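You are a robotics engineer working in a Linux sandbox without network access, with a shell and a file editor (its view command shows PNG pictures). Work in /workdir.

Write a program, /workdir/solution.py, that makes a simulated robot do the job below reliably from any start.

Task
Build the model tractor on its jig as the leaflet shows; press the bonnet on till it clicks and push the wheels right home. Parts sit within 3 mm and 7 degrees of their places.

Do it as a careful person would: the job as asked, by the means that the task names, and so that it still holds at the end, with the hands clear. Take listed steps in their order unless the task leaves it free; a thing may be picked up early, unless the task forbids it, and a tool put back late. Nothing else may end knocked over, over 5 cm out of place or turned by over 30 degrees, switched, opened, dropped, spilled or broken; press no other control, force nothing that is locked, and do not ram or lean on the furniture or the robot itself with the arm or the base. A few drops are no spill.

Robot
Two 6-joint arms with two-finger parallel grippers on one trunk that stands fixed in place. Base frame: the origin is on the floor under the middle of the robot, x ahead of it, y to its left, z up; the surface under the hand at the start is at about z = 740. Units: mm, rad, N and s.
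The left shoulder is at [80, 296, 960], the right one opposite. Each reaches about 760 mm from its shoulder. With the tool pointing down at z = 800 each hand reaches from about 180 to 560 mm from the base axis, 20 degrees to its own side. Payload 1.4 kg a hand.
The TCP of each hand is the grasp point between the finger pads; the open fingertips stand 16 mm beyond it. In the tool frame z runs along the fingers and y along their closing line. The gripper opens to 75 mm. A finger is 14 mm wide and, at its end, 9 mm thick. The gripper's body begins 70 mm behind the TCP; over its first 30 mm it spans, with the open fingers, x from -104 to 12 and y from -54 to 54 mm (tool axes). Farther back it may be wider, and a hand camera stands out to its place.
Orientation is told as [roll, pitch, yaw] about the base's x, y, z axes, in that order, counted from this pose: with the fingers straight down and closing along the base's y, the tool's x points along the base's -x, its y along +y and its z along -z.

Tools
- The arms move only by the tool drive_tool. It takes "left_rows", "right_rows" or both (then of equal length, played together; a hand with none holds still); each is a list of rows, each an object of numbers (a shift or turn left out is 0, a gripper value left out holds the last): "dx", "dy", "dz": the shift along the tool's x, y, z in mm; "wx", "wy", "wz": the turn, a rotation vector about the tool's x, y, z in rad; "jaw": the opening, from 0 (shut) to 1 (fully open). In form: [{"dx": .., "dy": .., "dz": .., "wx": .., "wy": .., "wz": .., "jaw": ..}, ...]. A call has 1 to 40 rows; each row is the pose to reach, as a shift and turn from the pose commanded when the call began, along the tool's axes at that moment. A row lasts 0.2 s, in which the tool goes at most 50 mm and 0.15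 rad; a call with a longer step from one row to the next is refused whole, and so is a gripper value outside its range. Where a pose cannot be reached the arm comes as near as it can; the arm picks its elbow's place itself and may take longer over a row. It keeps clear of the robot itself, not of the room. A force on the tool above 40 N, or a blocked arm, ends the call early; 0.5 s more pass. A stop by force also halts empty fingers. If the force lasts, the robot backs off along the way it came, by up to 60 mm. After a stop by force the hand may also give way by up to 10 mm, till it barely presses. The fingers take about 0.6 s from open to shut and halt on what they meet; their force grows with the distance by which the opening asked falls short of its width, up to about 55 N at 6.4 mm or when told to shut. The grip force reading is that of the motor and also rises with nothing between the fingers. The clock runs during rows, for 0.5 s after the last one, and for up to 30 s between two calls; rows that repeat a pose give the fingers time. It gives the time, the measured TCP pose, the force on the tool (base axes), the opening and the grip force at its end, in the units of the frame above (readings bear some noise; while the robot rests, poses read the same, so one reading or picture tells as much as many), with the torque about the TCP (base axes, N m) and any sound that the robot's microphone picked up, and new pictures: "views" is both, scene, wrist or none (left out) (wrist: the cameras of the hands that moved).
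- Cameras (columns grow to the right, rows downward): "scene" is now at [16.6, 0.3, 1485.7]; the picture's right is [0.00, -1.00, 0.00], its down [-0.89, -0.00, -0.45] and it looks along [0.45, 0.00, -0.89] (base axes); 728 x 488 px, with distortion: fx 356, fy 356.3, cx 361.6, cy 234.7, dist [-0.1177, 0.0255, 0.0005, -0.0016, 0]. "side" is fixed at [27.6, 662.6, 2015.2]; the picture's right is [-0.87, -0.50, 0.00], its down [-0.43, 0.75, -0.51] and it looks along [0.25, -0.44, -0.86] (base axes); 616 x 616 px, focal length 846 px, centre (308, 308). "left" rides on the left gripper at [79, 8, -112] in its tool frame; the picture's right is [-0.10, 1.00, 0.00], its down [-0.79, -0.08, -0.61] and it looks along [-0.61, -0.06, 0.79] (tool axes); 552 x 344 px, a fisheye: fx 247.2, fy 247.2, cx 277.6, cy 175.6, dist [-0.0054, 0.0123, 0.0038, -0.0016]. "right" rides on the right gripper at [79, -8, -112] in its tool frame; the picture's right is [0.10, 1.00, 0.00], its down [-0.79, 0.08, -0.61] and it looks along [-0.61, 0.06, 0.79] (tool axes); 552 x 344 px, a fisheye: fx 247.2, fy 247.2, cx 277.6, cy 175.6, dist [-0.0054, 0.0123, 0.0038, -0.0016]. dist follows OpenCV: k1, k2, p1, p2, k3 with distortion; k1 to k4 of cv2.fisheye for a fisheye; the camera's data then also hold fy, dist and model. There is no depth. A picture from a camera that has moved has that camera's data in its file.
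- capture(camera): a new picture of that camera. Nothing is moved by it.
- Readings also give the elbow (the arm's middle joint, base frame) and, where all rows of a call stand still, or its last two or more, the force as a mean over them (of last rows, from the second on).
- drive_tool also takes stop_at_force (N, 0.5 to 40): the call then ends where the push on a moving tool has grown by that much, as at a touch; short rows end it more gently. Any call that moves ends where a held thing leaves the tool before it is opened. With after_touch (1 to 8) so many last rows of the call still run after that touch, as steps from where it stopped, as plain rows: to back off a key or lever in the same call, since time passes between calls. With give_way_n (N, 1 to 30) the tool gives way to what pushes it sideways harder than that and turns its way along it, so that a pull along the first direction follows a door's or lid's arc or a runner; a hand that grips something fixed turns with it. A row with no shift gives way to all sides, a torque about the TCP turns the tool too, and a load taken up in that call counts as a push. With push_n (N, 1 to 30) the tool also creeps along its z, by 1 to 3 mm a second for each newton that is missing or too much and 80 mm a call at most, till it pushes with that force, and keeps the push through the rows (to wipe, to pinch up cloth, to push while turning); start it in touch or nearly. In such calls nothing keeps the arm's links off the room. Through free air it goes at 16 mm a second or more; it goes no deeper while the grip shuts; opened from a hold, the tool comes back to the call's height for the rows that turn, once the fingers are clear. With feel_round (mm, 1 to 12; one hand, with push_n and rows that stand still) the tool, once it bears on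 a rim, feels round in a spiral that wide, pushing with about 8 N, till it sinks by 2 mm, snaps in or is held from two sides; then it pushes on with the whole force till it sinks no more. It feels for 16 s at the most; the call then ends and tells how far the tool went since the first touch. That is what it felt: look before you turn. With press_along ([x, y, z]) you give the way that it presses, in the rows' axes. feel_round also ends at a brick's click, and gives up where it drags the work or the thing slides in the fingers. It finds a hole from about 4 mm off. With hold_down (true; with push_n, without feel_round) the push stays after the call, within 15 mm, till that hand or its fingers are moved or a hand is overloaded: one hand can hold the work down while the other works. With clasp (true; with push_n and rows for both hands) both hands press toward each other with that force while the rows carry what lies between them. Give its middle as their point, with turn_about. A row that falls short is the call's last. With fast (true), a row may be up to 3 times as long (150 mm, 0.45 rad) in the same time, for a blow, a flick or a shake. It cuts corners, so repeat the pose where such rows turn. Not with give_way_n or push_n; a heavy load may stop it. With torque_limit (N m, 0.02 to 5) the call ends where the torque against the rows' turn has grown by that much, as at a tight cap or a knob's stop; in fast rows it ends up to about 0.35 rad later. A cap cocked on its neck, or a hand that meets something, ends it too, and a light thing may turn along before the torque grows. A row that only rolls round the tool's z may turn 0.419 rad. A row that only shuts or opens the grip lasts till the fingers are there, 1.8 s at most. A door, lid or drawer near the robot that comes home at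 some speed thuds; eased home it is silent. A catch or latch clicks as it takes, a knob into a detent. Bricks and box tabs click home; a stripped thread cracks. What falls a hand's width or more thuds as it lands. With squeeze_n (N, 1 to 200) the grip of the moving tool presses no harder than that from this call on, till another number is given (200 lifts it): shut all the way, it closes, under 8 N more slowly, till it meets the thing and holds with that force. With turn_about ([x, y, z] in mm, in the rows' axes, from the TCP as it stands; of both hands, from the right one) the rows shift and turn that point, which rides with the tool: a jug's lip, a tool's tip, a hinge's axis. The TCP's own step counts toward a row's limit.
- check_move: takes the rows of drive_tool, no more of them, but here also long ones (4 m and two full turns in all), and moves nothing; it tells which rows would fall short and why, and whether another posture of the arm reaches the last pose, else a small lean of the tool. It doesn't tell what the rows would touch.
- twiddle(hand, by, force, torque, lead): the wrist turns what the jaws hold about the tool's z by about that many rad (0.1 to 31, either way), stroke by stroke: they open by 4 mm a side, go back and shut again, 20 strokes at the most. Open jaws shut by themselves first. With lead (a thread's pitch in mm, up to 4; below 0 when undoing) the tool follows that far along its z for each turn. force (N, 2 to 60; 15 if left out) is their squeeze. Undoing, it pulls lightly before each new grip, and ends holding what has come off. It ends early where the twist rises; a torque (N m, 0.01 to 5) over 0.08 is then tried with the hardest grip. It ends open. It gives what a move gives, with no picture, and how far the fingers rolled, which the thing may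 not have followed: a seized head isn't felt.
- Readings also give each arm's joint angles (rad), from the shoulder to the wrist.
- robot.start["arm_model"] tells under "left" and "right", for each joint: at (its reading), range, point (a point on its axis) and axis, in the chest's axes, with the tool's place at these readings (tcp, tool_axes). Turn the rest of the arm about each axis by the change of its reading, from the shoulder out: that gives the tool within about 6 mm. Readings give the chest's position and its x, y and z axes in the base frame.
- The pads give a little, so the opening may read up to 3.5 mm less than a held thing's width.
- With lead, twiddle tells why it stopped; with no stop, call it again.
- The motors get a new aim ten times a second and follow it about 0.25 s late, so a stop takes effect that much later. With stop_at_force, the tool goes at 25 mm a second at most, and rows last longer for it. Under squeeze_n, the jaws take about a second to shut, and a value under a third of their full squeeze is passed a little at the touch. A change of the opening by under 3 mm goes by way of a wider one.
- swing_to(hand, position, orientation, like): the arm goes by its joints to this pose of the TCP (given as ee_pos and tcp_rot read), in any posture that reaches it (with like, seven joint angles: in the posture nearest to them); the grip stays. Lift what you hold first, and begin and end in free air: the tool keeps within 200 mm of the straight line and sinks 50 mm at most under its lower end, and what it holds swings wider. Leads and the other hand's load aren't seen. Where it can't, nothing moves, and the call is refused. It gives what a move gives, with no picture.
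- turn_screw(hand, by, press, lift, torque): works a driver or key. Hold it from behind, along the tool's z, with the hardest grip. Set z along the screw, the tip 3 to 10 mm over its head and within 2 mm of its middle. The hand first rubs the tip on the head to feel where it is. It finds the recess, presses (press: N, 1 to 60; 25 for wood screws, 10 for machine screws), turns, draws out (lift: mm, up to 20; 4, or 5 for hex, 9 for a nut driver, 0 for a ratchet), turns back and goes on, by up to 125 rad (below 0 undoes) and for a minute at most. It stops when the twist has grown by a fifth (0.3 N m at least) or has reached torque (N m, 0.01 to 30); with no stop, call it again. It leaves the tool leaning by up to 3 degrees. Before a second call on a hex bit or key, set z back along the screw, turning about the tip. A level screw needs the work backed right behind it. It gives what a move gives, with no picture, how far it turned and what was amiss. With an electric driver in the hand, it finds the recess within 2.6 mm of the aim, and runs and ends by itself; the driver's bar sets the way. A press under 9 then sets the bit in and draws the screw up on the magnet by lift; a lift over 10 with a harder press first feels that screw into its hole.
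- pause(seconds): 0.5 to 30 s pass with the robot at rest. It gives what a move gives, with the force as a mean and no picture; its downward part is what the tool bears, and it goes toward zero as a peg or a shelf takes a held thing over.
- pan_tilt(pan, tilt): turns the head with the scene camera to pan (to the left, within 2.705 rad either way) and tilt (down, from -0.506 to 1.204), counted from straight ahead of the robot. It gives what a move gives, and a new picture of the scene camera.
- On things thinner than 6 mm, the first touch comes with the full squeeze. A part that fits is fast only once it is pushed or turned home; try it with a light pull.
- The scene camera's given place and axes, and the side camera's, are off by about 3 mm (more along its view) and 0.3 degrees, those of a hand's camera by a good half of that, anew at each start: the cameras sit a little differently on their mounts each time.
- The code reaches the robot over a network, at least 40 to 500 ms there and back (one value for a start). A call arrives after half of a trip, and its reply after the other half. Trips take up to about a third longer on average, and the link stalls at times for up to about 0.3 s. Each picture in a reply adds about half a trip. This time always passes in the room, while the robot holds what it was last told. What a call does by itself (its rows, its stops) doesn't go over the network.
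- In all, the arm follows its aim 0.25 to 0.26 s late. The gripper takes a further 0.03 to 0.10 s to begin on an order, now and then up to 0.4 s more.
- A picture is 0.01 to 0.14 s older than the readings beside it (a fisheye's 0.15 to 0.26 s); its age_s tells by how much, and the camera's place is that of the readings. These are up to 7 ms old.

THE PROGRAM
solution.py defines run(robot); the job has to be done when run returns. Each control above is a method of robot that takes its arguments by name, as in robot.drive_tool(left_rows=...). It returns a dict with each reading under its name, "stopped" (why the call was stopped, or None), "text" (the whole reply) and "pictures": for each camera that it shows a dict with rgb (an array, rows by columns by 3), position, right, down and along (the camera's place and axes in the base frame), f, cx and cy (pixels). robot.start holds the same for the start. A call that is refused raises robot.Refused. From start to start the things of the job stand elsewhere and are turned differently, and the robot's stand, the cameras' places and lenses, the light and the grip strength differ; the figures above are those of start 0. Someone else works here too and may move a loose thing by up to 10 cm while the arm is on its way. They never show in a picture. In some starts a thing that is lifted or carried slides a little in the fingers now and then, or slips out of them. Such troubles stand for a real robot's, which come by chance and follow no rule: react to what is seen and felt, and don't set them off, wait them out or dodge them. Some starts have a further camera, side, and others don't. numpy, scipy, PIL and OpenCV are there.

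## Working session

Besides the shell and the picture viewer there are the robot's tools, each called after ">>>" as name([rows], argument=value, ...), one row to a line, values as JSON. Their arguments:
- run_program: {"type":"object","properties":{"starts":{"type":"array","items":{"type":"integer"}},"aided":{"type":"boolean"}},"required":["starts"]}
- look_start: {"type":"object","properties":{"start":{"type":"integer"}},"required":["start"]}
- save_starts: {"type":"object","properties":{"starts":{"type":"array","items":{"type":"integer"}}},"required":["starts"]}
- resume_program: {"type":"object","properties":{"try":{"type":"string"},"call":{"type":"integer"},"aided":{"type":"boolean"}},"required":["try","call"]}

Start 0 reads:
t: 0.0
left_ee_pos: [311.8, 243.6, 1009.6]
left_tcp_rot: [-0.001, -0.005, -0.007]
left_force: [0.4, 0.2, -1.0]
left_moment: [0.02, -0.01, 0.01]
left_gripper_width: 74.9
left_grip_force: 0.0
left_joint angles: [0.19, 0.11, 0.0, 1.592, 1.435, 1.571, 0.182]
left_elbow: [109.5, 294.1, 1221.7]
right_ee_pos: [292.5, -417.4, 1005.5]
right_tcp_rot: [-0.007, 0.01, -0.007]
right_force: [0.4, 0.1, 0.5]
right_moment: [0.0, -0.04, 0.0]
right_gripper_width: 74.8
right_grip_force: 0.0
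right_joint angles: [-0.398, 0.119, 0.0, 1.6, 1.429, 1.58, -0.389]
right_elbow: [108.5, -321.5, 1220.8]
chest position: [0.1, 0.2, 960.1]
chest axes: [[1.0, 0.0, 0.0], [0.0, 1.0, 0.0], [0.0, 0.0, 1.0]]
head pan, tilt: [0.003, 1.107]
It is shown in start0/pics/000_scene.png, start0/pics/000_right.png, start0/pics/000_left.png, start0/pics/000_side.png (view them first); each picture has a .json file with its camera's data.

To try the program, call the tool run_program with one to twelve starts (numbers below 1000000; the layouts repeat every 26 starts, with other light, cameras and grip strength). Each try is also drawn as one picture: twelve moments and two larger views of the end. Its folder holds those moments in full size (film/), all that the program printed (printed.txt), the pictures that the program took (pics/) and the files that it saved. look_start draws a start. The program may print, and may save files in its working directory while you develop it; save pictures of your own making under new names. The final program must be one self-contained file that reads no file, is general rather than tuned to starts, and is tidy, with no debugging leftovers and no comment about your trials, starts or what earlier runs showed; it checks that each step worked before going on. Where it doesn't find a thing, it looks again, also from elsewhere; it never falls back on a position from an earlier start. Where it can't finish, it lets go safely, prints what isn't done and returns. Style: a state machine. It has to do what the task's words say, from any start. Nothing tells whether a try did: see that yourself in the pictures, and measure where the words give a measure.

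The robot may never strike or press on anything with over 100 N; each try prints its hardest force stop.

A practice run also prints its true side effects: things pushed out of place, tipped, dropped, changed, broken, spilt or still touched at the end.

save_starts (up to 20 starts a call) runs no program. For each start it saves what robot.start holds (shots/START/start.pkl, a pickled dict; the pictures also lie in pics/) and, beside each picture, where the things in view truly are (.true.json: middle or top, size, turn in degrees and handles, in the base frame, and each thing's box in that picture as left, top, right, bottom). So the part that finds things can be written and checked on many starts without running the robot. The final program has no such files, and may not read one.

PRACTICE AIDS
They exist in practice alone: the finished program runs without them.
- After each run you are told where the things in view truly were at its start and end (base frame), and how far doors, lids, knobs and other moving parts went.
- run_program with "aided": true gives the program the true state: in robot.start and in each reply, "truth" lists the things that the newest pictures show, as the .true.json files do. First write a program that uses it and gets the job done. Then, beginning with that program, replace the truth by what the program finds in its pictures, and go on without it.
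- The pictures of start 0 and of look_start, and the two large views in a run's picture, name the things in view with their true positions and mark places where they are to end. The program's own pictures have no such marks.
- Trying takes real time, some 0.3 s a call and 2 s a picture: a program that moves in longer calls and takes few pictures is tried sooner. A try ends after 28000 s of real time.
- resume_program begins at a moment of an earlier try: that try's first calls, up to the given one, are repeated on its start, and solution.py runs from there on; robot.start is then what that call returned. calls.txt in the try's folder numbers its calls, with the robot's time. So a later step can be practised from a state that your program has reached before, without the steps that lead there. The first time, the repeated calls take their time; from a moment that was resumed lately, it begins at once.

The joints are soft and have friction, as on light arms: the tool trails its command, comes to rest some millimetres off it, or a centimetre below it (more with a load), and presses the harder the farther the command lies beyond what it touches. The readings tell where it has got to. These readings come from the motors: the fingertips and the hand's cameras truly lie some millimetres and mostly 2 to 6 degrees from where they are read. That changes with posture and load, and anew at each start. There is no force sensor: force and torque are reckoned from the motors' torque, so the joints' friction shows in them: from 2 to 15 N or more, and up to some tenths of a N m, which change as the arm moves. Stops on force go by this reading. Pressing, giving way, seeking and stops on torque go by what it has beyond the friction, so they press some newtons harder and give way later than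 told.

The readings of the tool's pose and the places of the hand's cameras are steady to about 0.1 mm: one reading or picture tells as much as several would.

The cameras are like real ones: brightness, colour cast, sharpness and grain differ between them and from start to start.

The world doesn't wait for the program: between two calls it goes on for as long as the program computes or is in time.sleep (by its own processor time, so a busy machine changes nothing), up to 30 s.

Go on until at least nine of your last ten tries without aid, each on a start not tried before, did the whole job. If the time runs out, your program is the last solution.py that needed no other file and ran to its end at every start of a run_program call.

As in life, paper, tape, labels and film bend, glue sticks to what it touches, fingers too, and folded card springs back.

```bash
cd /workdir; ls -laR . | head -50; for f in start0/pics/*.json; do echo $f; cat $f; echo; done; nproc; free -g; python3 -V
```

```text
.:
total 16
drwxr-xr-x  4 agent agent 4096 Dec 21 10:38 .
drwxr-xr-x 22 root  root  4096 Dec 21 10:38 ..
drwxr-xr-x  2 agent agent 4096 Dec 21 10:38 pics
drwxr-xr-x  3 agent agent 4096 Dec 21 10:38 start0

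./pics:
total 8
drwxr-xr-x 2 agent agent 4096 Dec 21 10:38 .
drwxr-xr-x 4 agent agent 4096 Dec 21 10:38 ..

./start0:
total 12
drwxr-xr-x 3 agent agent 4096 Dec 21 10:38 .
drwxr-xr-x 4 agent agent 4096 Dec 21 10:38 ..
drwxr-xr-x 2 agent agent 4096 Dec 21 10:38 pics

./start0/pics:
total 1516
drwxr-xr-x 2 agent agent   4096 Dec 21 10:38 .
drwxr-xr-x 3 agent agent   4096 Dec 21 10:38 ..
-rw-r--r-- 1 agent agent    274 Jan  1  1970 000_left.json
-rw-r--r-- 1 agent agent 269507 Jan  1  1970 000_left.png
-rw-r--r-- 1 agent agent    275 Jan  1  1970 000_right.json
-rw-r--r-- 1 agent agent 253601 Jan  1  1970 000_right.png
-rw-r--r-- 1 agent agent    269 Jan  1  1970 000_scene.json
-rw-r--r-- 1 agent agent 463407 Jan  1  1970 000_scene.png
-rw-r--r-- 1 agent agent    193 Jan  1  1970 000_side.json
-rw-r--r-- 1 agent agent 534388 Jan  1  1970 000_side.png
start0/pics/000_left.json
{"position": [232.9, 251.1, 1121.8], "right": [0.1033, 0.9946, 0.0002], "down": [0.7824, -0.0814, 0.6174], "along": [0.6141, -0.0636, -0.7866], "f": 247.2, "cx": 277.6, "cy": 175.6, "fy": 247.2, "dist": [-0.0054, 0.0123, 0.0038, -0.0016], "model": "fisheye", "age_s": 0.214}
start0/pics/000_right.json
{"position": [214.9, -423.4, 1118.3], "right": [-0.0911, 0.9958, -0.0047], "down": [0.7929, 0.0754, 0.6047], "along": [0.6025, 0.0514, -0.7965], "f": 247.2, "cx": 277.6, "cy": 175.6, "fy": 247.2, "dist": [-0.0054, 0.0123, 0.0038, -0.0016], "model": "fisheye", "age_s": 0.171}
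start0/pics/000_scene.json
{"position": [16.6, 0.3, 1485.7], "right": [0.0042, -1.0, 0.0], "down": [-0.8943, -0.0037, -0.4476], "along": [0.4475, 0.0019, -0.8943], "f": 356.0, "cx": 361.6, "cy": 234.7, "fy": 356.3, "dist": [-0.1177, 0.0255, 0.0005, -0.0016, 0], "model": "radial", "age_s": 0.107}
start0/pics/000_side.json
{"position": [27.6, 662.6, 2015.2], "right": [-0.8687, -0.4953, 0.0], "down": [-0.4271, 0.749, -0.5065], "along": [0.2509, -0.44, -0.8623], "f": 845.6, "cx": 308.0, "cy": 308.0, "age_s": 0.078}
2
               total        used        free      shared  buff/cache   available
Mem:               3           0           3           0           0           3
Swap:              0           0           0
Python 3.13.15
```

View /workdir/start0/pics/000_scene.png

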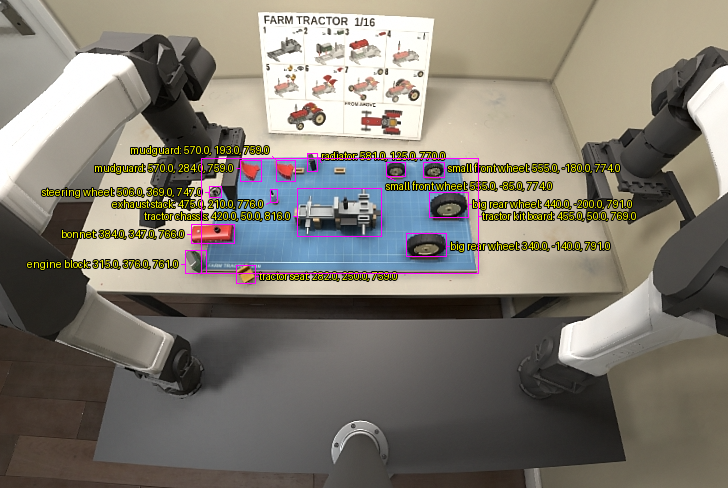

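View /workdir/start0/pics/000_right.png

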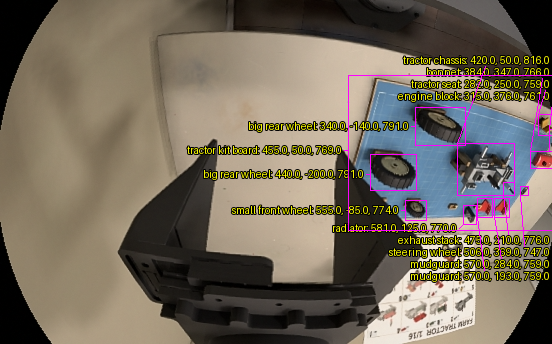

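View /workdir/start0/pics/000_left.png

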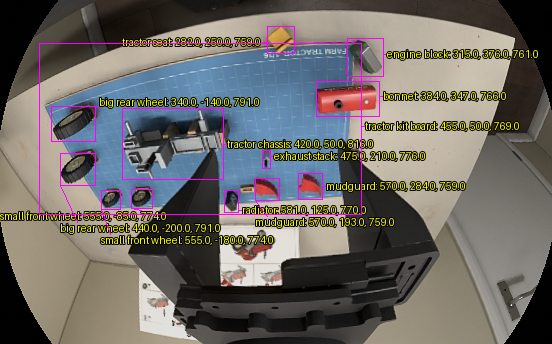

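View /workdir/start0/pics/000_side.png

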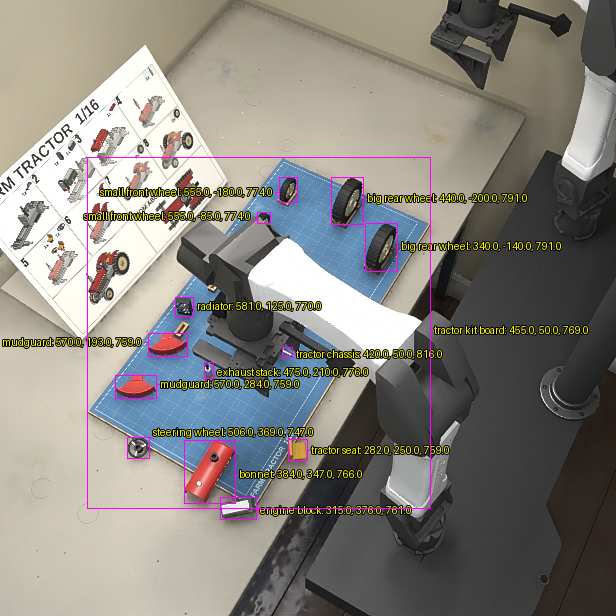

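>>> save_starts(starts=[0,1,2,3,4,5,6,7,8,9,10,11,12,13,14,15,16,17,18,19])

```text
shots/0: start.pkl, pics/000_scene.true.json, pics/000_right.true.json, pics/000_left.true.json, pics/000_side.true.json
shots/1: start.pkl, pics/000_scene.true.json, pics/000_right.true.json, pics/000_left.true.json, pics/000_side.true.json
shots/2: start.pkl, pics/000_scene.true.json, pics/000_right.true.json, pics/000_left.true.json, pics/000_side.true.json
shots/3: start.pkl, pics/000_scene.true.json, pics/000_right.true.json, pics/000_left.true.json, pics/000_side.true.json
shots/4: start.pkl, pics/000_scene.true.json, pics/000_right.true.json, pics/000_left.true.json, pics/000_side.true.json
shots/5: start.pkl, pics/000_scene.true.json, pics/000_right.true.json, pics/000_left.true.json, pics/000_side.true.json
shots/6: start.pkl, pics/000_scene.true.json, pics/000_right.true.json, pics/000_left.true.json, pics/000_side.true.json
shots/7: start.pkl, pics/000_scene.true.json, pics/000_right.true.json, pics/000_left.true.json, pics/000_side.true.json
shots/8: start.pkl, pics/000_scene.true.json, pics/000_right.true.json, pics/000_left.true.json, pics/000_side.true.json
shots/9: start.pkl, pics/000_scene.true.json, pics/000_right.true.json, pics/000_left.true.json, pics/000_side.true.json
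shots/10: start.pkl, pics/000_scene.true.json, pics/000_right.true.json, pics/000_left.true.json, pics/000_side.true.json
shots/11: start.pkl, pics/000_scene.true.json, pics/000_right.true.json, pics/000_left.true.json, pics/000_side.true.json
shots/12: start.pkl, pics/000_scene.true.json, pics/000_right.true.json, pics/000_left.true.json, pics/000_side.true.json
shots/13: start.pkl, pics/000_scene.true.json, pics/000_right.true.json, pics/000_left.true.json, pics/000_side.true.json
shots/14: start.pkl, pics/000_scene.true.json, pics/000_right.true.json, pics/000_left.true.json, pics/000_side.true.json
shots/15: start.pkl, pics/000_scene.true.json, pics/000_right.true.json, pics/000_left.true.json, pics/000_side.true.json
shots/16: start.pkl, pics/000_scene.true.json, pics/000_right.true.json, pics/000_left.true.json, pics/000_side.true.json
shots/17: start.pkl, pics/000_scene.true.json, pics/000_right.true.json, pics/000_left.true.json, pics/000_side.true.json
shots/18: start.pkl, pics/000_scene.true.json, pics/000_right.true.json, pics/000_left.true.json, pics/000_side.true.json
shots/19: start.pkl, pics/000_scene.true.json, pics/000_right.true.json, pics/000_left.true.json, pics/000_side.true.json
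```

>>> save_starts(starts=[20,21,22,23,24,25,26,27,28,29,30,31,32,33,34,35,36,37,38,39])

```text
shots/20: start.pkl, pics/000_scene.true.json, pics/000_right.true.json, pics/000_left.true.json, pics/000_side.true.json
shots/21: start.pkl, pics/000_scene.true.json, pics/000_right.true.json, pics/000_left.true.json, pics/000_side.true.json
shots/22: start.pkl, pics/000_scene.true.json, pics/000_right.true.json, pics/000_left.true.json, pics/000_side.true.json
shots/23: start.pkl, pics/000_scene.true.json, pics/000_right.true.json, pics/000_left.true.json, pics/000_side.true.json
shots/24: start.pkl, pics/000_scene.true.json, pics/000_right.true.json, pics/000_left.true.json, pics/000_side.true.json
shots/25: start.pkl, pics/000_scene.true.json, pics/000_right.true.json, pics/000_left.true.json, pics/000_side.true.json
shots/26: start.pkl, pics/000_scene.true.json, pics/000_right.true.json, pics/000_left.true.json, pics/000_side.true.json
shots/27: start.pkl, pics/000_scene.true.json, pics/000_right.true.json, pics/000_left.true.json, pics/000_side.true.json
shots/28: start.pkl, pics/000_scene.true.json, pics/000_right.true.json, pics/000_left.true.json, pics/000_side.true.json
shots/29: start.pkl, pics/000_scene.true.json, pics/000_right.true.json, pics/000_left.true.json, pics/000_side.true.json
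shots/30: start.pkl, pics/000_scene.true.json, pics/000_right.true.json, pics/000_left.true.json, pics/000_side.true.json
shots/31: start.pkl, pics/000_scene.true.json, pics/000_right.true.json, pics/000_left.true.json, pics/000_side.true.json
shots/32: start.pkl, pics/000_scene.true.json, pics/000_right.true.json, pics/000_left.true.json, pics/000_side.true.json
shots/33: start.pkl, pics/000_scene.true.json, pics/000_right.true.json, pics/000_left.true.json, pics/000_side.true.json
shots/34: start.pkl, pics/000_scene.true.json, pics/000_right.true.json, pics/000_left.true.json, pics/000_side.true.json
shots/35: start.pkl, pics/000_scene.true.json, pics/000_right.true.json, pics/000_left.true.json, pics/000_side.true.json
shots/36: start.pkl, pics/000_scene.true.json, pics/000_right.true.json, pics/000_left.true.json, pics/000_side.true.json
shots/37: start.pkl, pics/000_scene.true.json, pics/000_right.true.json, pics/000_left.true.json, pics/000_side.true.json
shots/38: start.pkl, pics/000_scene.true.json, pics/000_right.true.json, pics/000_left.true.json, pics/000_side.true.json
shots/39: start.pkl, pics/000_scene.true.json, pics/000_right.true.json, pics/000_left.true.json, pics/000_side.true.json
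```

```bash
cd /workdir; ls -R shots/0; cat shots/0/pics/000_scene.true.json; python3 -c "
import pickle,pprint
d=pickle.load(open('shots/0/start.pkl','rb'))
for k,v in d.items():
    if k=='pictures':
        for c,p in v.items(): print(c,{a:(b.shape if a=='rgb' else b) for a,b in p.items()})
    else: print(k); pprint.pprint(v,width=200)
"; pip list 2>/dev/null; which gcc g++ cc
```

```text
shots/0:
pics
start.pkl

shots/0/pics:
000_left.json
000_left.png
000_left.true.json
000_right.json
000_right.png
000_right.true.json
000_scene.json
000_scene.png
000_scene.true.json
000_side.json
000_side.png
000_side.true.json
{"time_s": 0.0, "things": [{"name": "engine block", "centre": [315.0, 376.0, 761.0], "size": [48.0, 22.0, 31.0], "yaw": 39.0, "tilt": 17, "foot_top_z": [740.0, 783.0], "box": [185, 250, 206, 273]}, {"name": "radiator", "centre": [581.0, 125.0, 770.0], "size": [12.0, 24.0, 40.0], "yaw": 112.0, "tilt": 0, "foot_top_z": [750.0, 790.0], "box": [307, 153, 317, 171]}, {"name": "exhaust stack", "centre": [475.0, 210.0, 776.0], "size": [12.0, 12.0, 52.0], "yaw": -90.0, "tilt": 0, "foot_top_z": [750.0, 802.0], "box": [270, 189, 277, 202]}, {"name": "steering wheel", "centre": [506.0, 369.0, 747.0], "size": [34.0, 34.0, 12.0], "yaw": -12.0, "tilt": 7, "foot_top_z": [738.0, 755.0], "box": [209, 186, 221, 197]}, {"name": "tractor seat", "centre": [282.0, 250.0, 759.0], "size": [27.0, 28.0, 38.0], "yaw": 35.0, "tilt": 0, "foot_top_z": [740.0, 778.0], "box": [236, 265, 255, 283]}, {"name": "mudguard", "centre": [570.0, 284.0, 759.0], "size": [64.0, 19.0, 41.0], "yaw": -148.0, "tilt": 90, "foot_top_z": [750.0, 769.0], "box": [240, 160, 261, 181]}, {"name": "big rear wheel", "centre": [340.0, -140.0, 791.0], "size": [84.0, 83.0, 22.0], "yaw": -90.0, "tilt": 90, "foot_top_z":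 [750.0, 833.0], "box": [406, 233, 446, 256]}, {"name": "small front wheel", "centre": [555.0, -85.0, 774.0], "size": [48.0, 47.0, 13.0], "yaw": -90.0, "tilt": 90, "foot_top_z": [750.0, 797.0], "box": [386, 162, 405, 176]}, {"name": "mudguard", "centre": [570.0, 193.0, 759.0], "size": [64.0, 19.0, 41.0], "yaw": -140.0, "tilt": 90, "foot_top_z": [750.0, 769.0], "box": [276, 160, 295, 181]}, {"name": "big rear wheel", "centre": [440.0, -200.0, 791.0], "size": [84.0, 83.0, 22.0], "yaw": -90.0, "tilt": 90, "foot_top_z": [750.0, 833.0], "box": [429, 192, 468, 217]}, {"name": "small front wheel", "centre": [555.0, -180.0, 774.0], "size": [48.0, 47.0, 13.0], "yaw": -90.0, "tilt": 90, "foot_top_z": [750.0, 797.0], "box": [423, 162, 444, 177]}, {"name": "bonnet", "centre": [384.0, 347.0, 766.0], "size": [92.0, 37.0, 32.0], "yaw": 93.0, "tilt": 0, "foot_top_z": [750.0, 782.0], "box": [191, 224, 234, 243]}, {"name": "tractor chassis", "centre": [420.0, 50.0, 816.0], "size": [188.0, 122.0, 79.0], "yaw": -90.0, "tilt": 0, "foot_top_z": [777.0, 856.0], "box": [297, 188, 381, 236]}, {"name": "tractor kit board", "centre": [455.0, 50.0, 769.0], "size": [620.0, 320.0, 58.0], "yaw": -90.0, "tilt": 0, "foot_top_z": [740.0, 798.0], "box": [201, 158, 478, 273]}]}stopped
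None
text
('t: 0.0\n'
 'left_ee_pos: [311.8, 243.6, 1009.6]\n'
 'left_tcp_rot: [-0.001, -0.005, -0.007]\n'
 'left_force: [0.4, 0.2, -1.0]\n'
 'left_moment: [0.02, -0.01, 0.01]\n'
 'left_gripper_width: 74.9\n'
 'left_grip_force: 0.0\n'
 'left_joint angles: [0.19, 0.11, 0.0, 1.592, 1.435, 1.571, 0.182]\n'
 'left_elbow: [109.5, 294.1, 1221.7]\n'
 'right_ee_pos: [292.5, -417.4, 1005.5]\n'
 'right_tcp_rot: [-0.007, 0.01, -0.007]\n'
 'right_force: [0.4, 0.1, 0.5]\n'
 'right_moment: [0.0, -0.04, 0.0]\n'
 'right_gripper_width: 74.8\n'
 'right_grip_force: 0.0\n'
 'right_joint angles: [-0.398, 0.119, 0.0, 1.6, 1.429, 1.58, -0.389]\n'
 'right_elbow: [108.5, -321.5, 1220.8]\n'
 'chest position: [0.1, 0.2, 960.1]\n'
 'chest axes: [[1.0, 0.0, 0.0], [0.0, 1.0, 0.0], [0.0, 0.0, 1.0]]\n'
 'head pan, tilt: [0.003, 1.107]')
t
0.0
left_ee_pos
[311.8, 243.6, 1009.6]
left_tcp_rot
[-0.001, -0.005, -0.007]
left_force
[0.4, 0.2, -1.0]
left_moment
[0.02, -0.01, 0.01]
left_gripper_width
74.9
left_grip_force
0.0
left_joint angles
[0.19, 0.11, 0.0, 1.592, 1.435, 1.571, 0.182]
left_elbow
[109.5, 294.1, 1221.7]
right_ee_pos
[292.5, -417.4, 1005.5]
right_tcp_rot
[-0.007, 0.01, -0.007]
right_force
[0.4, 0.1, 0.5]
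right_moment
[0.0, -0.04, 0.0]
right_gripper_width
74.8
right_grip_force
0.0
right_joint angles
[-0.398, 0.119, 0.0, 1.6, 1.429, 1.58, -0.389]
right_elbow
[108.5, -321.5, 1220.8]
chest position
[0.1, 0.2, 960.1]
chest axes
[[1.0, 0.0, 0.0], [0.0, 1.0, 0.0], [0.0, 0.0, 1.0]]
head pan, tilt
[0.003, 1.107]
scene {'position': array([1.6600e+01, 3.0000e-01, 1.4857e+03]), 'right': array([ 0.0042, -1.    ,  0.    ]), 'down': array([-0.8943, -0.0037, -0.4476]), 'along': array([ 0.4475,  0.0019, -0.8943]), 'f': 356.0, 'cx': 361.6, 'cy': 234.7, 'fy': 356.3, 'dist': array([-0.1177,  0.0255,  0.0005, -0.0016,  0.    ]), 'model': 'radial', 'age_s': 0.107, 'rgb': (488, 728, 3)}
right {'position': array([ 214.9, -423.4, 1118.3]), 'right': array([-0.0911,  0.9958, -0.0047]), 'down': array([0.7929, 0.0754, 0.6047]), 'along': array([ 0.6025,  0.0514, -0.7965]), 'f': 247.2, 'cx': 277.6, 'cy': 175.6, 'fy': 247.2, 'dist': array([-0.0054,  0.0123,  0.0038, -0.0016]), 'model': 'fisheye', 'age_s': 0.171, 'rgb': (344, 552, 3)}
left {'position': array([ 232.9,  251.1, 1121.8]), 'right': array([1.033e-01, 9.946e-01, 2.000e-04]), 'down': array([ 0.7824, -0.0814,  0.6174]), 'along': array([ 0.6141, -0.0636, -0.7866]), 'f': 247.2, 'cx': 277.6, 'cy': 175.6, 'fy': 247.2, 'dist': array([-0.0054,  0.0123,  0.0038, -0.0016]), 'model': 'fisheye', 'age_s': 0.214, 'rgb': (344, 552, 3)}
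side {'position': array([  27.6,  662.6, 2015.2]), 'right': array([-0.8687, -0.4953,  0.    ]), 'down': array([-0.4271,  0.749 , -0.5065]), 'along': array([ 0.2509, -0.44  , -0.8623]), 'f': 845.6, 'cx': 308.0, 'cy': 308.0, 'age_s': 0.078, 'rgb': (616, 616, 3)}
arm_model
{'left': {'at': [0.18954, 0.10943, 0.0, 1.59191, 1.43431, 1.5708, 0.18221],
          'axis': [[0.0, 0.0, -1.0], [0.1884, 0.9821, 0.0], [0.0, 0.0, 0.0], [0.1884, 0.9821, 0.0], [0.1884, 0.9821, 0.0], [0.9821, -0.1884, 0.006], [-0.0059, 0.0012, 1.0]],
          'point': [[60.0, 300.0, -40.9], [79.6, 296.2, 0.0], [79.6, 296.2, 0.0], [108.0, 290.8, 262.4], [354.2, 243.5, 290.0], [393.4, 236.0, 216.3], [354.8, 243.4, 180.7]],
          'range': [[-2.58309, 3.01942], [-1.53589, 2.05949], [0.0, 0.0], [0.03491, 3.05433], [-1.53589, 1.53589], [0.03491, 3.10669], [-2.05949, 2.05949]],
          'slides': [False, False, False, False, False, False, False],
          'tcp': [311.6, 243.6, 49.5],
          'tool_axes': [[-1.0, 0.0073, -0.0059], [0.0073, 1.0, -0.0011], [0.0059, -0.0012, -1.0]]},
 'right': {'at': [-0.39759, 0.11868, 0.0, 1.60029, 1.42942, 1.58022, -0.38973],
           'axis': [[0.0, 0.0, 1.0], [0.3872, 0.922, 0.0], [0.0, 0.0, 0.0], [0.3872, 0.922, 0.0], [0.3872, 0.922, 0.0], [-0.922, 0.3872, 0.0067], [-0.0099, -0.0062, -0.9999]],
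           'point': [[60.0, -300.0, -40.9], [78.4, -307.7, 0.0], [78.4, -307.7, 0.0], [107.3, -319.8, 262.1], [338.8, -417.1, 285.3], [374.8, -432.2, 211.1], [338.0, -417.1, 176.0]],
           'range': [[-2.58309, 3.01942], [-1.53589, 2.05949], [0.0, 0.0], [0.03491, 3.05433], [-1.53589, 1.53589], [0.03491, 3.10669], [-2.05949, 2.05949]],
           'slides': [False, False, False, False, False, False, False],
           'tcp': [292.7, -417.6, 45.5],
           'tool_axes': [[-0.9999, 0.0078, 0.0098], [0.0077, 1.0, -0.0062], [-0.0099, -0.0062, -0.9999]]}}which: no gcc in (/usr/local/sbin:/usr/local/bin:/usr/sbin:/usr/bin:/sbin:/bin)
which: no g++ in (/usr/local/sbin:/usr/local/bin:/usr/sbin:/usr/bin:/sbin:/bin)
which: no cc in (/usr/local/sbin:/usr/local/bin:/usr/sbin:/usr/bin:/sbin:/bin)
```

```bash
cd /workdir; python3 -c "
import numpy, scipy, cv2, PIL
print(numpy.__version__, scipy.__version__, cv2.__version__, PIL.__version__)
import pkgutil
print([m.name for m in pkgutil.iter_modules() if 'site-packages' in str(m.module_finder)])
"
python3 - <<'E'
import json,glob,os
for s in range(40):
    d=json.load(open(f'shots/{s}/pics/000_scene.true.json'))
    print('start',s, os.path.exists(f'shots/{s}/pics/000_side.png'))
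    if s<8 or s in(26,27):
      for t in d['things']:
        print('   ',t['name'],t['centre'],t['size'],t['yaw'],t['tilt'],t['foot_top_z'], {k:v for k,v in t.items() if k not in ('name','centre','size','yaw','tilt','foot_top_z','box')})
E
```

```text
2.3.5 1.16.1 4.12.0 12.3.0
['OpenGL', 'PIL', 'absl', 'etils', 'fsspec', 'glfw', 'importlib_resources', 'mujoco', 'numpy', 'scipy', 'typing_extensions', 'zipp']
start 0 True
    engine block [315.0, 376.0, 761.0] [48.0, 22.0, 31.0] 39.0 17 [740.0, 783.0] {}
    radiator [581.0, 125.0, 770.0] [12.0, 24.0, 40.0] 112.0 0 [750.0, 790.0] {}
    exhaust stack [475.0, 210.0, 776.0] [12.0, 12.0, 52.0] -90.0 0 [750.0, 802.0] {}
    steering wheel [506.0, 369.0, 747.0] [34.0, 34.0, 12.0] -12.0 7 [738.0, 755.0] {}
    tractor seat [282.0, 250.0, 759.0] [27.0, 28.0, 38.0] 35.0 0 [740.0, 778.0] {}
    mudguard [570.0, 284.0, 759.0] [64.0, 19.0, 41.0] -148.0 90 [750.0, 769.0] {}
    big rear wheel [340.0, -140.0, 791.0] [84.0, 83.0, 22.0] -90.0 90 [750.0, 833.0] {}
    small front wheel [555.0, -85.0, 774.0] [48.0, 47.0, 13.0] -90.0 90 [750.0, 797.0] {}
    mudguard [570.0, 193.0, 759.0] [64.0, 19.0, 41.0] -140.0 90 [750.0, 769.0] {}
    big rear wheel [440.0, -200.0, 791.0] [84.0, 83.0, 22.0] -90.0 90 [750.0, 833.0] {}
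    small front wheel [555.0, -180.0, 774.0] [48.0, 47.0, 13.0] -90.0 90 [750.0, 797.0] {}
    bonnet [384.0, 347.0, 766.0] [92.0, 37.0, 32.0] 93.0 0 [750.0, 782.0] {}
    tractor chassis [420.0, 50.0, 816.0] [188.0, 122.0, 79.0] -90.0 0 [777.0, 856.0] {}
    tractor kit board [455.0, 50.0, 769.0] [620.0, 320.0, 58.0] -90.0 0 [740.0, 798.0] {}
start 1 True
    engine block [353.0, 58.0, 765.0] [48.0, 22.0, 31.0] 46.0 0 [750.0, 781.0] {}
    radiator [503.0, 373.0, 760.0] [12.0, 24.0, 40.0] -98.0 0 [740.0, 780.0] {}
    exhaust stack [525.0, 160.0, 776.0] [12.0, 12.0, 52.0] -90.0 0 [750.0, 802.0] {}
    steering wheel [545.0, 309.0, 756.0] [34.0, 34.0, 12.0] -3.0 0 [750.0, 762.0] {}
    tractor seat [392.0, 210.0, 769.0] [27.0, 28.0, 38.0] -74.0 0 [750.0, 788.0] {}
    mudguard [415.0, 128.0, 759.0] [64.0, 19.0, 41.0] -13.0 90 [750.0, 769.0] {}
    big rear wheel [390.0, -190.0, 791.0] [84.0, 83.0, 22.0] -90.0 90 [750.0, 833.0] {}
    small front wheel [605.0, -135.0, 774.0] [48.0, 47.0, 13.0] -90.0 90 [750.0, 797.0] {}
    mudguard [553.0, -178.0, 759.0] [64.0, 19.0, 41.0] 138.0 90 [750.0, 769.0] {}
    big rear wheel [490.0, -250.0, 791.0] [84.0, 83.0, 22.0] -90.0 90 [750.0, 833.0] {}
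    small front wheel [605.0, -230.0, 774.0] [48.0, 47.0, 13.0] -90.0 90 [750.0, 797.0] {}
    bonnet [508.0, 221.0, 766.0] [92.0, 37.0, 32.0] 12.0 0 [750.0, 782.0] {}
    tractor chassis [470.0, 0.0, 816.0] [188.0, 122.0, 79.0] -90.0 0 [777.0, 856.0] {}
    tractor kit board [505.0, 0.0, 769.0] [620.0, 320.0, 58.0] -90.0 0 [740.0, 798.0] {}
start 2 True
    engine block [414.0, 368.0, 755.0] [48.0, 22.0, 31.0] 98.0 0 [740.0, 771.0] {}
    radiator [262.0, 236.0, 760.0] [12.0, 24.0, 40.0] -45.0 0 [740.0, 780.0] {}
    exhaust stack [475.0, 160.0, 776.0] [12.0, 12.0, 52.0] -90.0 0 [750.0, 802.0] {}
    steering wheel [435.0, 293.0, 756.0] [34.0, 34.0, 12.0] 88.0 0 [750.0, 762.0] {}
    tractor seat [604.0, 73.0, 769.0] [27.0, 28.0, 38.0] 125.0 0 [750.0, 788.0] {}
    mudguard [466.0, 116.0, 759.0] [64.0, 19.0, 41.0] 3.0 90 [750.0, 769.0] {}
    big rear wheel [340.0, -190.0, 791.0] [84.0, 83.0, 22.0] -90.0 90 [750.0, 833.0] {}
    small front wheel [555.0, -135.0, 774.0] [48.0, 47.0, 13.0] -90.0 90 [750.0, 797.0] {}
    mudguard [484.0, -221.0, 759.0] [64.0, 19.0, 41.0] -98.0 90 [750.0, 769.0] {}
    big rear wheel [440.0, -250.0, 791.0] [84.0, 83.0, 22.0] -90.0 90 [750.0, 833.0] {}
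    small front wheel [555.0, -230.0, 774.0] [48.0, 47.0, 13.0] -90.0 90 [750.0, 797.0] {}
    bonnet [405.0, 206.0, 766.0] [92.0, 37.0, 32.0] -90.0 0 [750.0, 782.0] {}
    tractor chassis [420.0, 0.0, 816.0] [188.0, 122.0, 79.0] -90.0 0 [777.0, 856.0] {}
    tractor kit board [455.0, 0.0, 769.0] [620.0, 320.0, 58.0] -90.0 0 [740.0, 798.0] {}
start 3 True
    engine block [444.0, 208.0, 765.0] [48.0, 22.0, 31.0] -52.0 0 [750.0, 781.0] {}
    radiator [499.0, 31.0, 770.0] [12.0, 24.0, 40.0] -165.0 0 [750.0, 790.0] {}
    exhaust stack [425.0, 110.0, 776.0] [12.0, 12.0, 52.0] -90.0 0 [750.0, 802.0] {}
    steering wheel [330.0, 334.0, 746.0] [34.0, 34.0, 12.0] 123.0 0 [740.0, 752.0] {}
    tractor seat [288.0, 248.0, 769.0] [27.0, 28.0, 38.0] 74.0 0 [750.0, 788.0] {}
    mudguard [569.0, 159.0, 758.0] [64.0, 19.0, 41.0] 90.0 120 [740.0, 777.0] {}
    big rear wheel [290.0, -240.0, 791.0] [84.0, 83.0, 22.0] -90.0 90 [750.0, 833.0] {}
    small front wheel [505.0, -185.0, 774.0] [48.0, 47.0, 13.0] -90.0 90 [750.0, 797.0] {}
    mudguard [541.0, -367.0, 757.0] [64.0, 19.0, 41.0] 3.0 115 [739.0, 775.0] {}
    big rear wheel [390.0, -300.0, 791.0] [84.0, 83.0, 22.0] -90.0 90 [750.0, 833.0] {}
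    small front wheel [505.0, -280.0, 774.0] [48.0, 47.0, 13.0] -90.0 90 [750.0, 797.0] {}
    bonnet [360.0, 174.0, 766.0] [92.0, 37.0, 32.0] -109.0 0 [750.0, 782.0] {}
start 4 True
    engine block [520.0, -40.0, 765.0] [48.0, 22.0, 31.0] -131.0 0 [750.0, 781.0] {}
    radiator [323.0, -71.0, 770.0] [12.0, 24.0, 40.0] 50.0 0 [750.0, 790.0] {}
    exhaust stack [475.0, 160.0, 776.0] [12.0, 12.0, 52.0] -90.0 0 [750.0, 802.0] {}
    steering wheel [474.0, 229.0, 756.0] [34.0, 34.0, 12.0] 91.0 0 [750.0, 762.0] {}
    tractor seat [448.0, 350.0, 759.0] [27.0, 28.0, 38.0] -49.0 0 [740.0, 778.0] {}
    mudguard [552.0, 60.0, 759.0] [64.0, 19.0, 41.0] -42.0 90 [750.0, 769.0] {}
    big rear wheel [340.0, -190.0, 791.0] [84.0, 83.0, 22.0] -90.0 90 [750.0, 833.0] {}
    small front wheel [555.0, -135.0, 774.0] [48.0, 47.0, 13.0] -90.0 90 [750.0, 797.0] {}
    mudguard [490.0, -180.0, 759.0] [64.0, 19.0, 41.0] -115.0 90 [750.0, 769.0] {}
    big rear wheel [440.0, -250.0, 791.0] [84.0, 83.0, 22.0] -90.0 90 [750.0, 833.0] {}
    small front wheel [555.0, -230.0, 774.0] [48.0, 47.0, 13.0] -90.0 90 [750.0, 797.0] {}
    bonnet [355.0, 159.0, 766.0] [92.0, 37.0, 32.0] 88.0 0 [750.0, 782.0] {}
    tractor chassis [420.0, 0.0, 816.0] [188.0, 122.0, 79.0] -90.0 0 [777.0, 856.0] {}
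    tractor kit board [455.0, 0.0, 769.0] [620.0, 320.0, 58.0] -90.0 0 [740.0, 798.0] {}
start 5 True
    engine block [418.0, 339.0, 755.0] [48.0, 22.0, 31.0] 23.0 0 [740.0, 771.0] {}
    radiator [541.0, 284.0, 770.0] [12.0, 24.0, 40.0] -174.0 0 [750.0, 790.0] {}
    exhaust stack [475.0, 160.0, 776.0] [12.0, 12.0, 52.0] -90.0 0 [750.0, 802.0] {}
    steering wheel [528.0, 230.0, 756.0] [34.0, 34.0, 12.0] -47.0 0 [750.0, 762.0] {}
    tractor seat [294.0, 347.0, 753.0] [27.0, 28.0, 38.0] 118.0 69 [733.0, 772.0] {}
    mudguard [615.0, -201.0, 760.0] [64.0, 19.0, 41.0] 43.0 104 [737.0, 783.0] {}
    big rear wheel [340.0, -190.0, 791.0] [84.0, 83.0, 22.0] -90.0 90 [750.0, 833.0] {}
    small front wheel [555.0, -135.0, 774.0] [48.0, 47.0, 13.0] -90.0 90 [750.0, 797.0] {}
    mudguard [331.0, 41.0, 759.0] [64.0, 19.0, 41.0] 98.0 90 [750.0, 769.0] {}
    big rear wheel [440.0, -250.0, 791.0] [84.0, 83.0, 22.0] -90.0 90 [750.0, 833.0] {}
    small front wheel [555.0, -230.0, 774.0] [48.0, 47.0, 13.0] -90.0 90 [750.0, 797.0] {}
    bonnet [405.0, 206.0, 766.0] [92.0, 37.0, 32.0] -90.0 0 [750.0, 782.0] {}
    tractor chassis [420.0, 0.0, 816.0] [188.0, 122.0, 79.0] -90.0 0 [777.0, 856.0] {}
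    tractor kit board [455.0, 0.0, 769.0] [620.0, 320.0, 58.0] -90.0 0 [740.0, 798.0] {}
start 6 True
    engine block [544.0, 321.0, 765.0] [48.0, 22.0, 31.0] 164.0 0 [750.0, 781.0] {}
    radiator [328.0, 121.0, 760.0] [12.0, 24.0, 40.0] 39.0 0 [740.0, 780.0] {}
    exhaust stack [525.0, 260.0, 776.0] [12.0, 12.0, 52.0] -90.0 0 [750.0, 802.0] {}
    steering wheel [549.0, 394.0, 756.0] [34.0, 34.0, 12.0] -180.0 0 [750.0, 762.0] {}
    tractor seat [730.0, 347.0, 759.0] [27.0, 28.0, 38.0] 9.0 0 [740.0, 778.0] {}
    mudguard [595.0, 167.0, 759.0] [64.0, 19.0, 41.0] 6.0 90 [750.0, 769.0] {}
    big rear wheel [390.0, -90.0, 791.0] [84.0, 83.0, 22.0] -90.0 90 [750.0, 833.0] {}
    small front wheel [605.0, -35.0, 774.0] [48.0, 47.0, 13.0] -90.0 90 [750.0, 797.0] {}
    mudguard [376.0, 66.0, 759.0] [64.0, 19.0, 41.0] -90.0 90 [750.0, 769.0] {}
    big rear wheel [490.0, -150.0, 791.0] [84.0, 83.0, 22.0] -90.0 90 [750.0, 833.0] {}
    small front wheel [605.0, -130.0, 774.0] [48.0, 47.0, 13.0] -90.0 90 [750.0, 797.0] {}
    bonnet [424.0, 273.0, 766.0] [92.0, 37.0, 32.0] 28.0 0 [750.0, 782.0] {}
start 7 True
    engine block [305.0, -10.0, 765.0] [48.0, 22.0, 31.0] -74.0 0 [750.0, 781.0] {}
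    radiator [559.0, 198.0, 770.0] [12.0, 24.0, 40.0] 89.0 0 [750.0, 790.0] {}
    exhaust stack [475.0, 60.0, 776.0] [12.0, 12.0, 52.0] -90.0 0 [750.0, 802.0] {}
    steering wheel [438.0, 254.0, 746.0] [34.0, 34.0, 12.0] 173.0 0 [740.0, 752.0] {}
    tractor seat [518.0, 96.0, 769.0] [27.0, 28.0, 38.0] 144.0 0 [750.0, 788.0] {}
    mudguard [553.0, 7.0, 757.0] [64.0, 19.0, 41.0] -25.0 56 [735.0, 779.0] {}
    big rear wheel [340.0, -290.0, 791.0] [84.0, 83.0, 22.0] -90.0 90 [750.0, 833.0] {}
    small front wheel [555.0, -235.0, 774.0] [48.0, 47.0, 13.0] -90.0 90 [750.0, 797.0] {}
    mudguard [308.0, -58.0, 759.0] [64.0, 19.0, 41.0] -174.0 90 [750.0, 769.0] {}
    big rear wheel [440.0, -350.0, 791.0] [84.0, 83.0, 22.0] -90.0 90 [750.0, 833.0] {}
    small front wheel [555.0, -330.0, 774.0] [48.0, 47.0, 13.0] -90.0 90 [750.0, 797.0] {}
    bonnet [405.0, 106.0, 766.0] [92.0, 37.0, 32.0] -90.0 0 [750.0, 782.0] {}
    tractor chassis [420.0, -100.0, 816.0] [188.0, 122.0, 79.0] -90.0 0 [777.0, 856.0] {}
    tractor kit board [455.0, -100.0, 769.0] [620.0, 320.0, 58.0] -90.0 0 [740.0, 798.0] {}
start 8 True
start 9 True
start 10 True
start 11 True
start 12 True
start 13 True
start 14 True
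start 15 True
start 16 True
start 17 True
start 18 True
start 19 True
start 20 True
start 21 True
start 22 True
start 23 True
start 24 True
start 25 True
start 26 True
    engine block [315.0, 376.0, 761.0] [48.0, 22.0, 31.0] 39.0 17 [740.0, 783.0] {}
    radiator [581.0, 125.0, 770.0] [12.0, 24.0, 40.0] 112.0 0 [750.0, 790.0] {}
    exhaust stack [475.0, 210.0, 776.0] [12.0, 12.0, 52.0] -90.0 0 [750.0, 802.0] {}
    steering wheel [506.0, 369.0, 747.0] [34.0, 34.0, 12.0] -12.0 7 [738.0, 755.0] {}
    tractor seat [282.0, 250.0, 759.0] [27.0, 28.0, 38.0] 35.0 0 [740.0, 778.0] {}
    mudguard [570.0, 284.0, 759.0] [64.0, 19.0, 41.0] -148.0 90 [750.0, 769.0] {}
    big rear wheel [340.0, -140.0, 791.0] [84.0, 83.0, 22.0] -90.0 90 [750.0, 833.0] {}
    small front wheel [555.0, -85.0, 774.0] [48.0, 47.0, 13.0] -90.0 90 [750.0, 797.0] {}
    mudguard [570.0, 193.0, 759.0] [64.0, 19.0, 41.0] -140.0 90 [750.0, 769.0] {}
    big rear wheel [440.0, -200.0, 791.0] [84.0, 83.0, 22.0] -90.0 90 [750.0, 833.0] {}
    small front wheel [555.0, -180.0, 774.0] [48.0, 47.0, 13.0] -90.0 90 [750.0, 797.0] {}
    bonnet [384.0, 347.0, 766.0] [92.0, 37.0, 32.0] 93.0 0 [750.0, 782.0] {}
    tractor chassis [420.0, 50.0, 816.0] [188.0, 122.0, 79.0] -90.0 0 [777.0, 856.0] {}
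    tractor kit board [455.0, 50.0, 769.0] [620.0, 320.0, 58.0] -90.0 0 [740.0, 798.0] {}
start 27 True
    engine block [353.0, 58.0, 765.0] [48.0, 22.0, 31.0] 46.0 0 [750.0, 781.0] {}
    radiator [503.0, 373.0, 760.0] [12.0, 24.0, 40.0] -98.0 0 [740.0, 780.0] {}
    exhaust stack [525.0, 160.0, 776.0] [12.0, 12.0, 52.0] -90.0 0 [750.0, 802.0] {}
    steering wheel [545.0, 309.0, 756.0] [34.0, 34.0, 12.0] -3.0 0 [750.0, 762.0] {}
    tractor seat [392.0, 210.0, 769.0] [27.0, 28.0, 38.0] -74.0 0 [750.0, 788.0] {}
    mudguard [415.0, 128.0, 759.0] [64.0, 19.0, 41.0] -13.0 90 [750.0, 769.0] {}
    big rear wheel [390.0, -190.0, 791.0] [84.0, 83.0, 22.0] -90.0 90 [750.0, 833.0] {}
    small front wheel [605.0, -135.0, 774.0] [48.0, 47.0, 13.0] -90.0 90 [750.0, 797.0] {}
    mudguard [553.0, -178.0, 759.0] [64.0, 19.0, 41.0] 138.0 90 [750.0, 769.0] {}
    big rear wheel [490.0, -250.0, 791.0] [84.0, 83.0, 22.0] -90.0 90 [750.0, 833.0] {}
    small front wheel [605.0, -230.0, 774.0] [48.0, 47.0, 13.0] -90.0 90 [750.0, 797.0] {}
    bonnet [508.0, 221.0, 766.0] [92.0, 37.0, 32.0] 12.0 0 [750.0, 782.0] {}
start 28 True
start 29 True
start 30 True
start 31 True
start 32 True
start 33 True
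start 34 True
start 35 True
start 36 True
start 37 True
start 38 True
start 39 True
```

```bash
cd /workdir; mkdir -p v; python3 - <<'E'
import cv2,numpy as np
ims=[cv2.imread(f'shots/{s}/pics/000_scene.png') for s in range(26)]
print(set(i.shape for i in ims))
for k in range(0,24,12):
    rows=[np.hstack([ims[k+r*3+c][0:340,80:650] for c in range(3)]) for r in range(4)]
    cv2.imwrite(f'v/m{k}.png',np.vstack(rows))
im=cv2.imread('shots/0/pics/000_side.png')
cv2.imwrite('v/a.png',cv2.resize(im[30:560,0:450],None,fx=3,fy=3,interpolation=cv2.INTER_CUBIC))
im=ims[0]
cv2.imwrite('v/b.png',cv2.resize(im[0:300,170:500],None,fx=4,fy=4,interpolation=cv2.INTER_CUBIC))
E
```

```text
{(488, 728, 3)}
```

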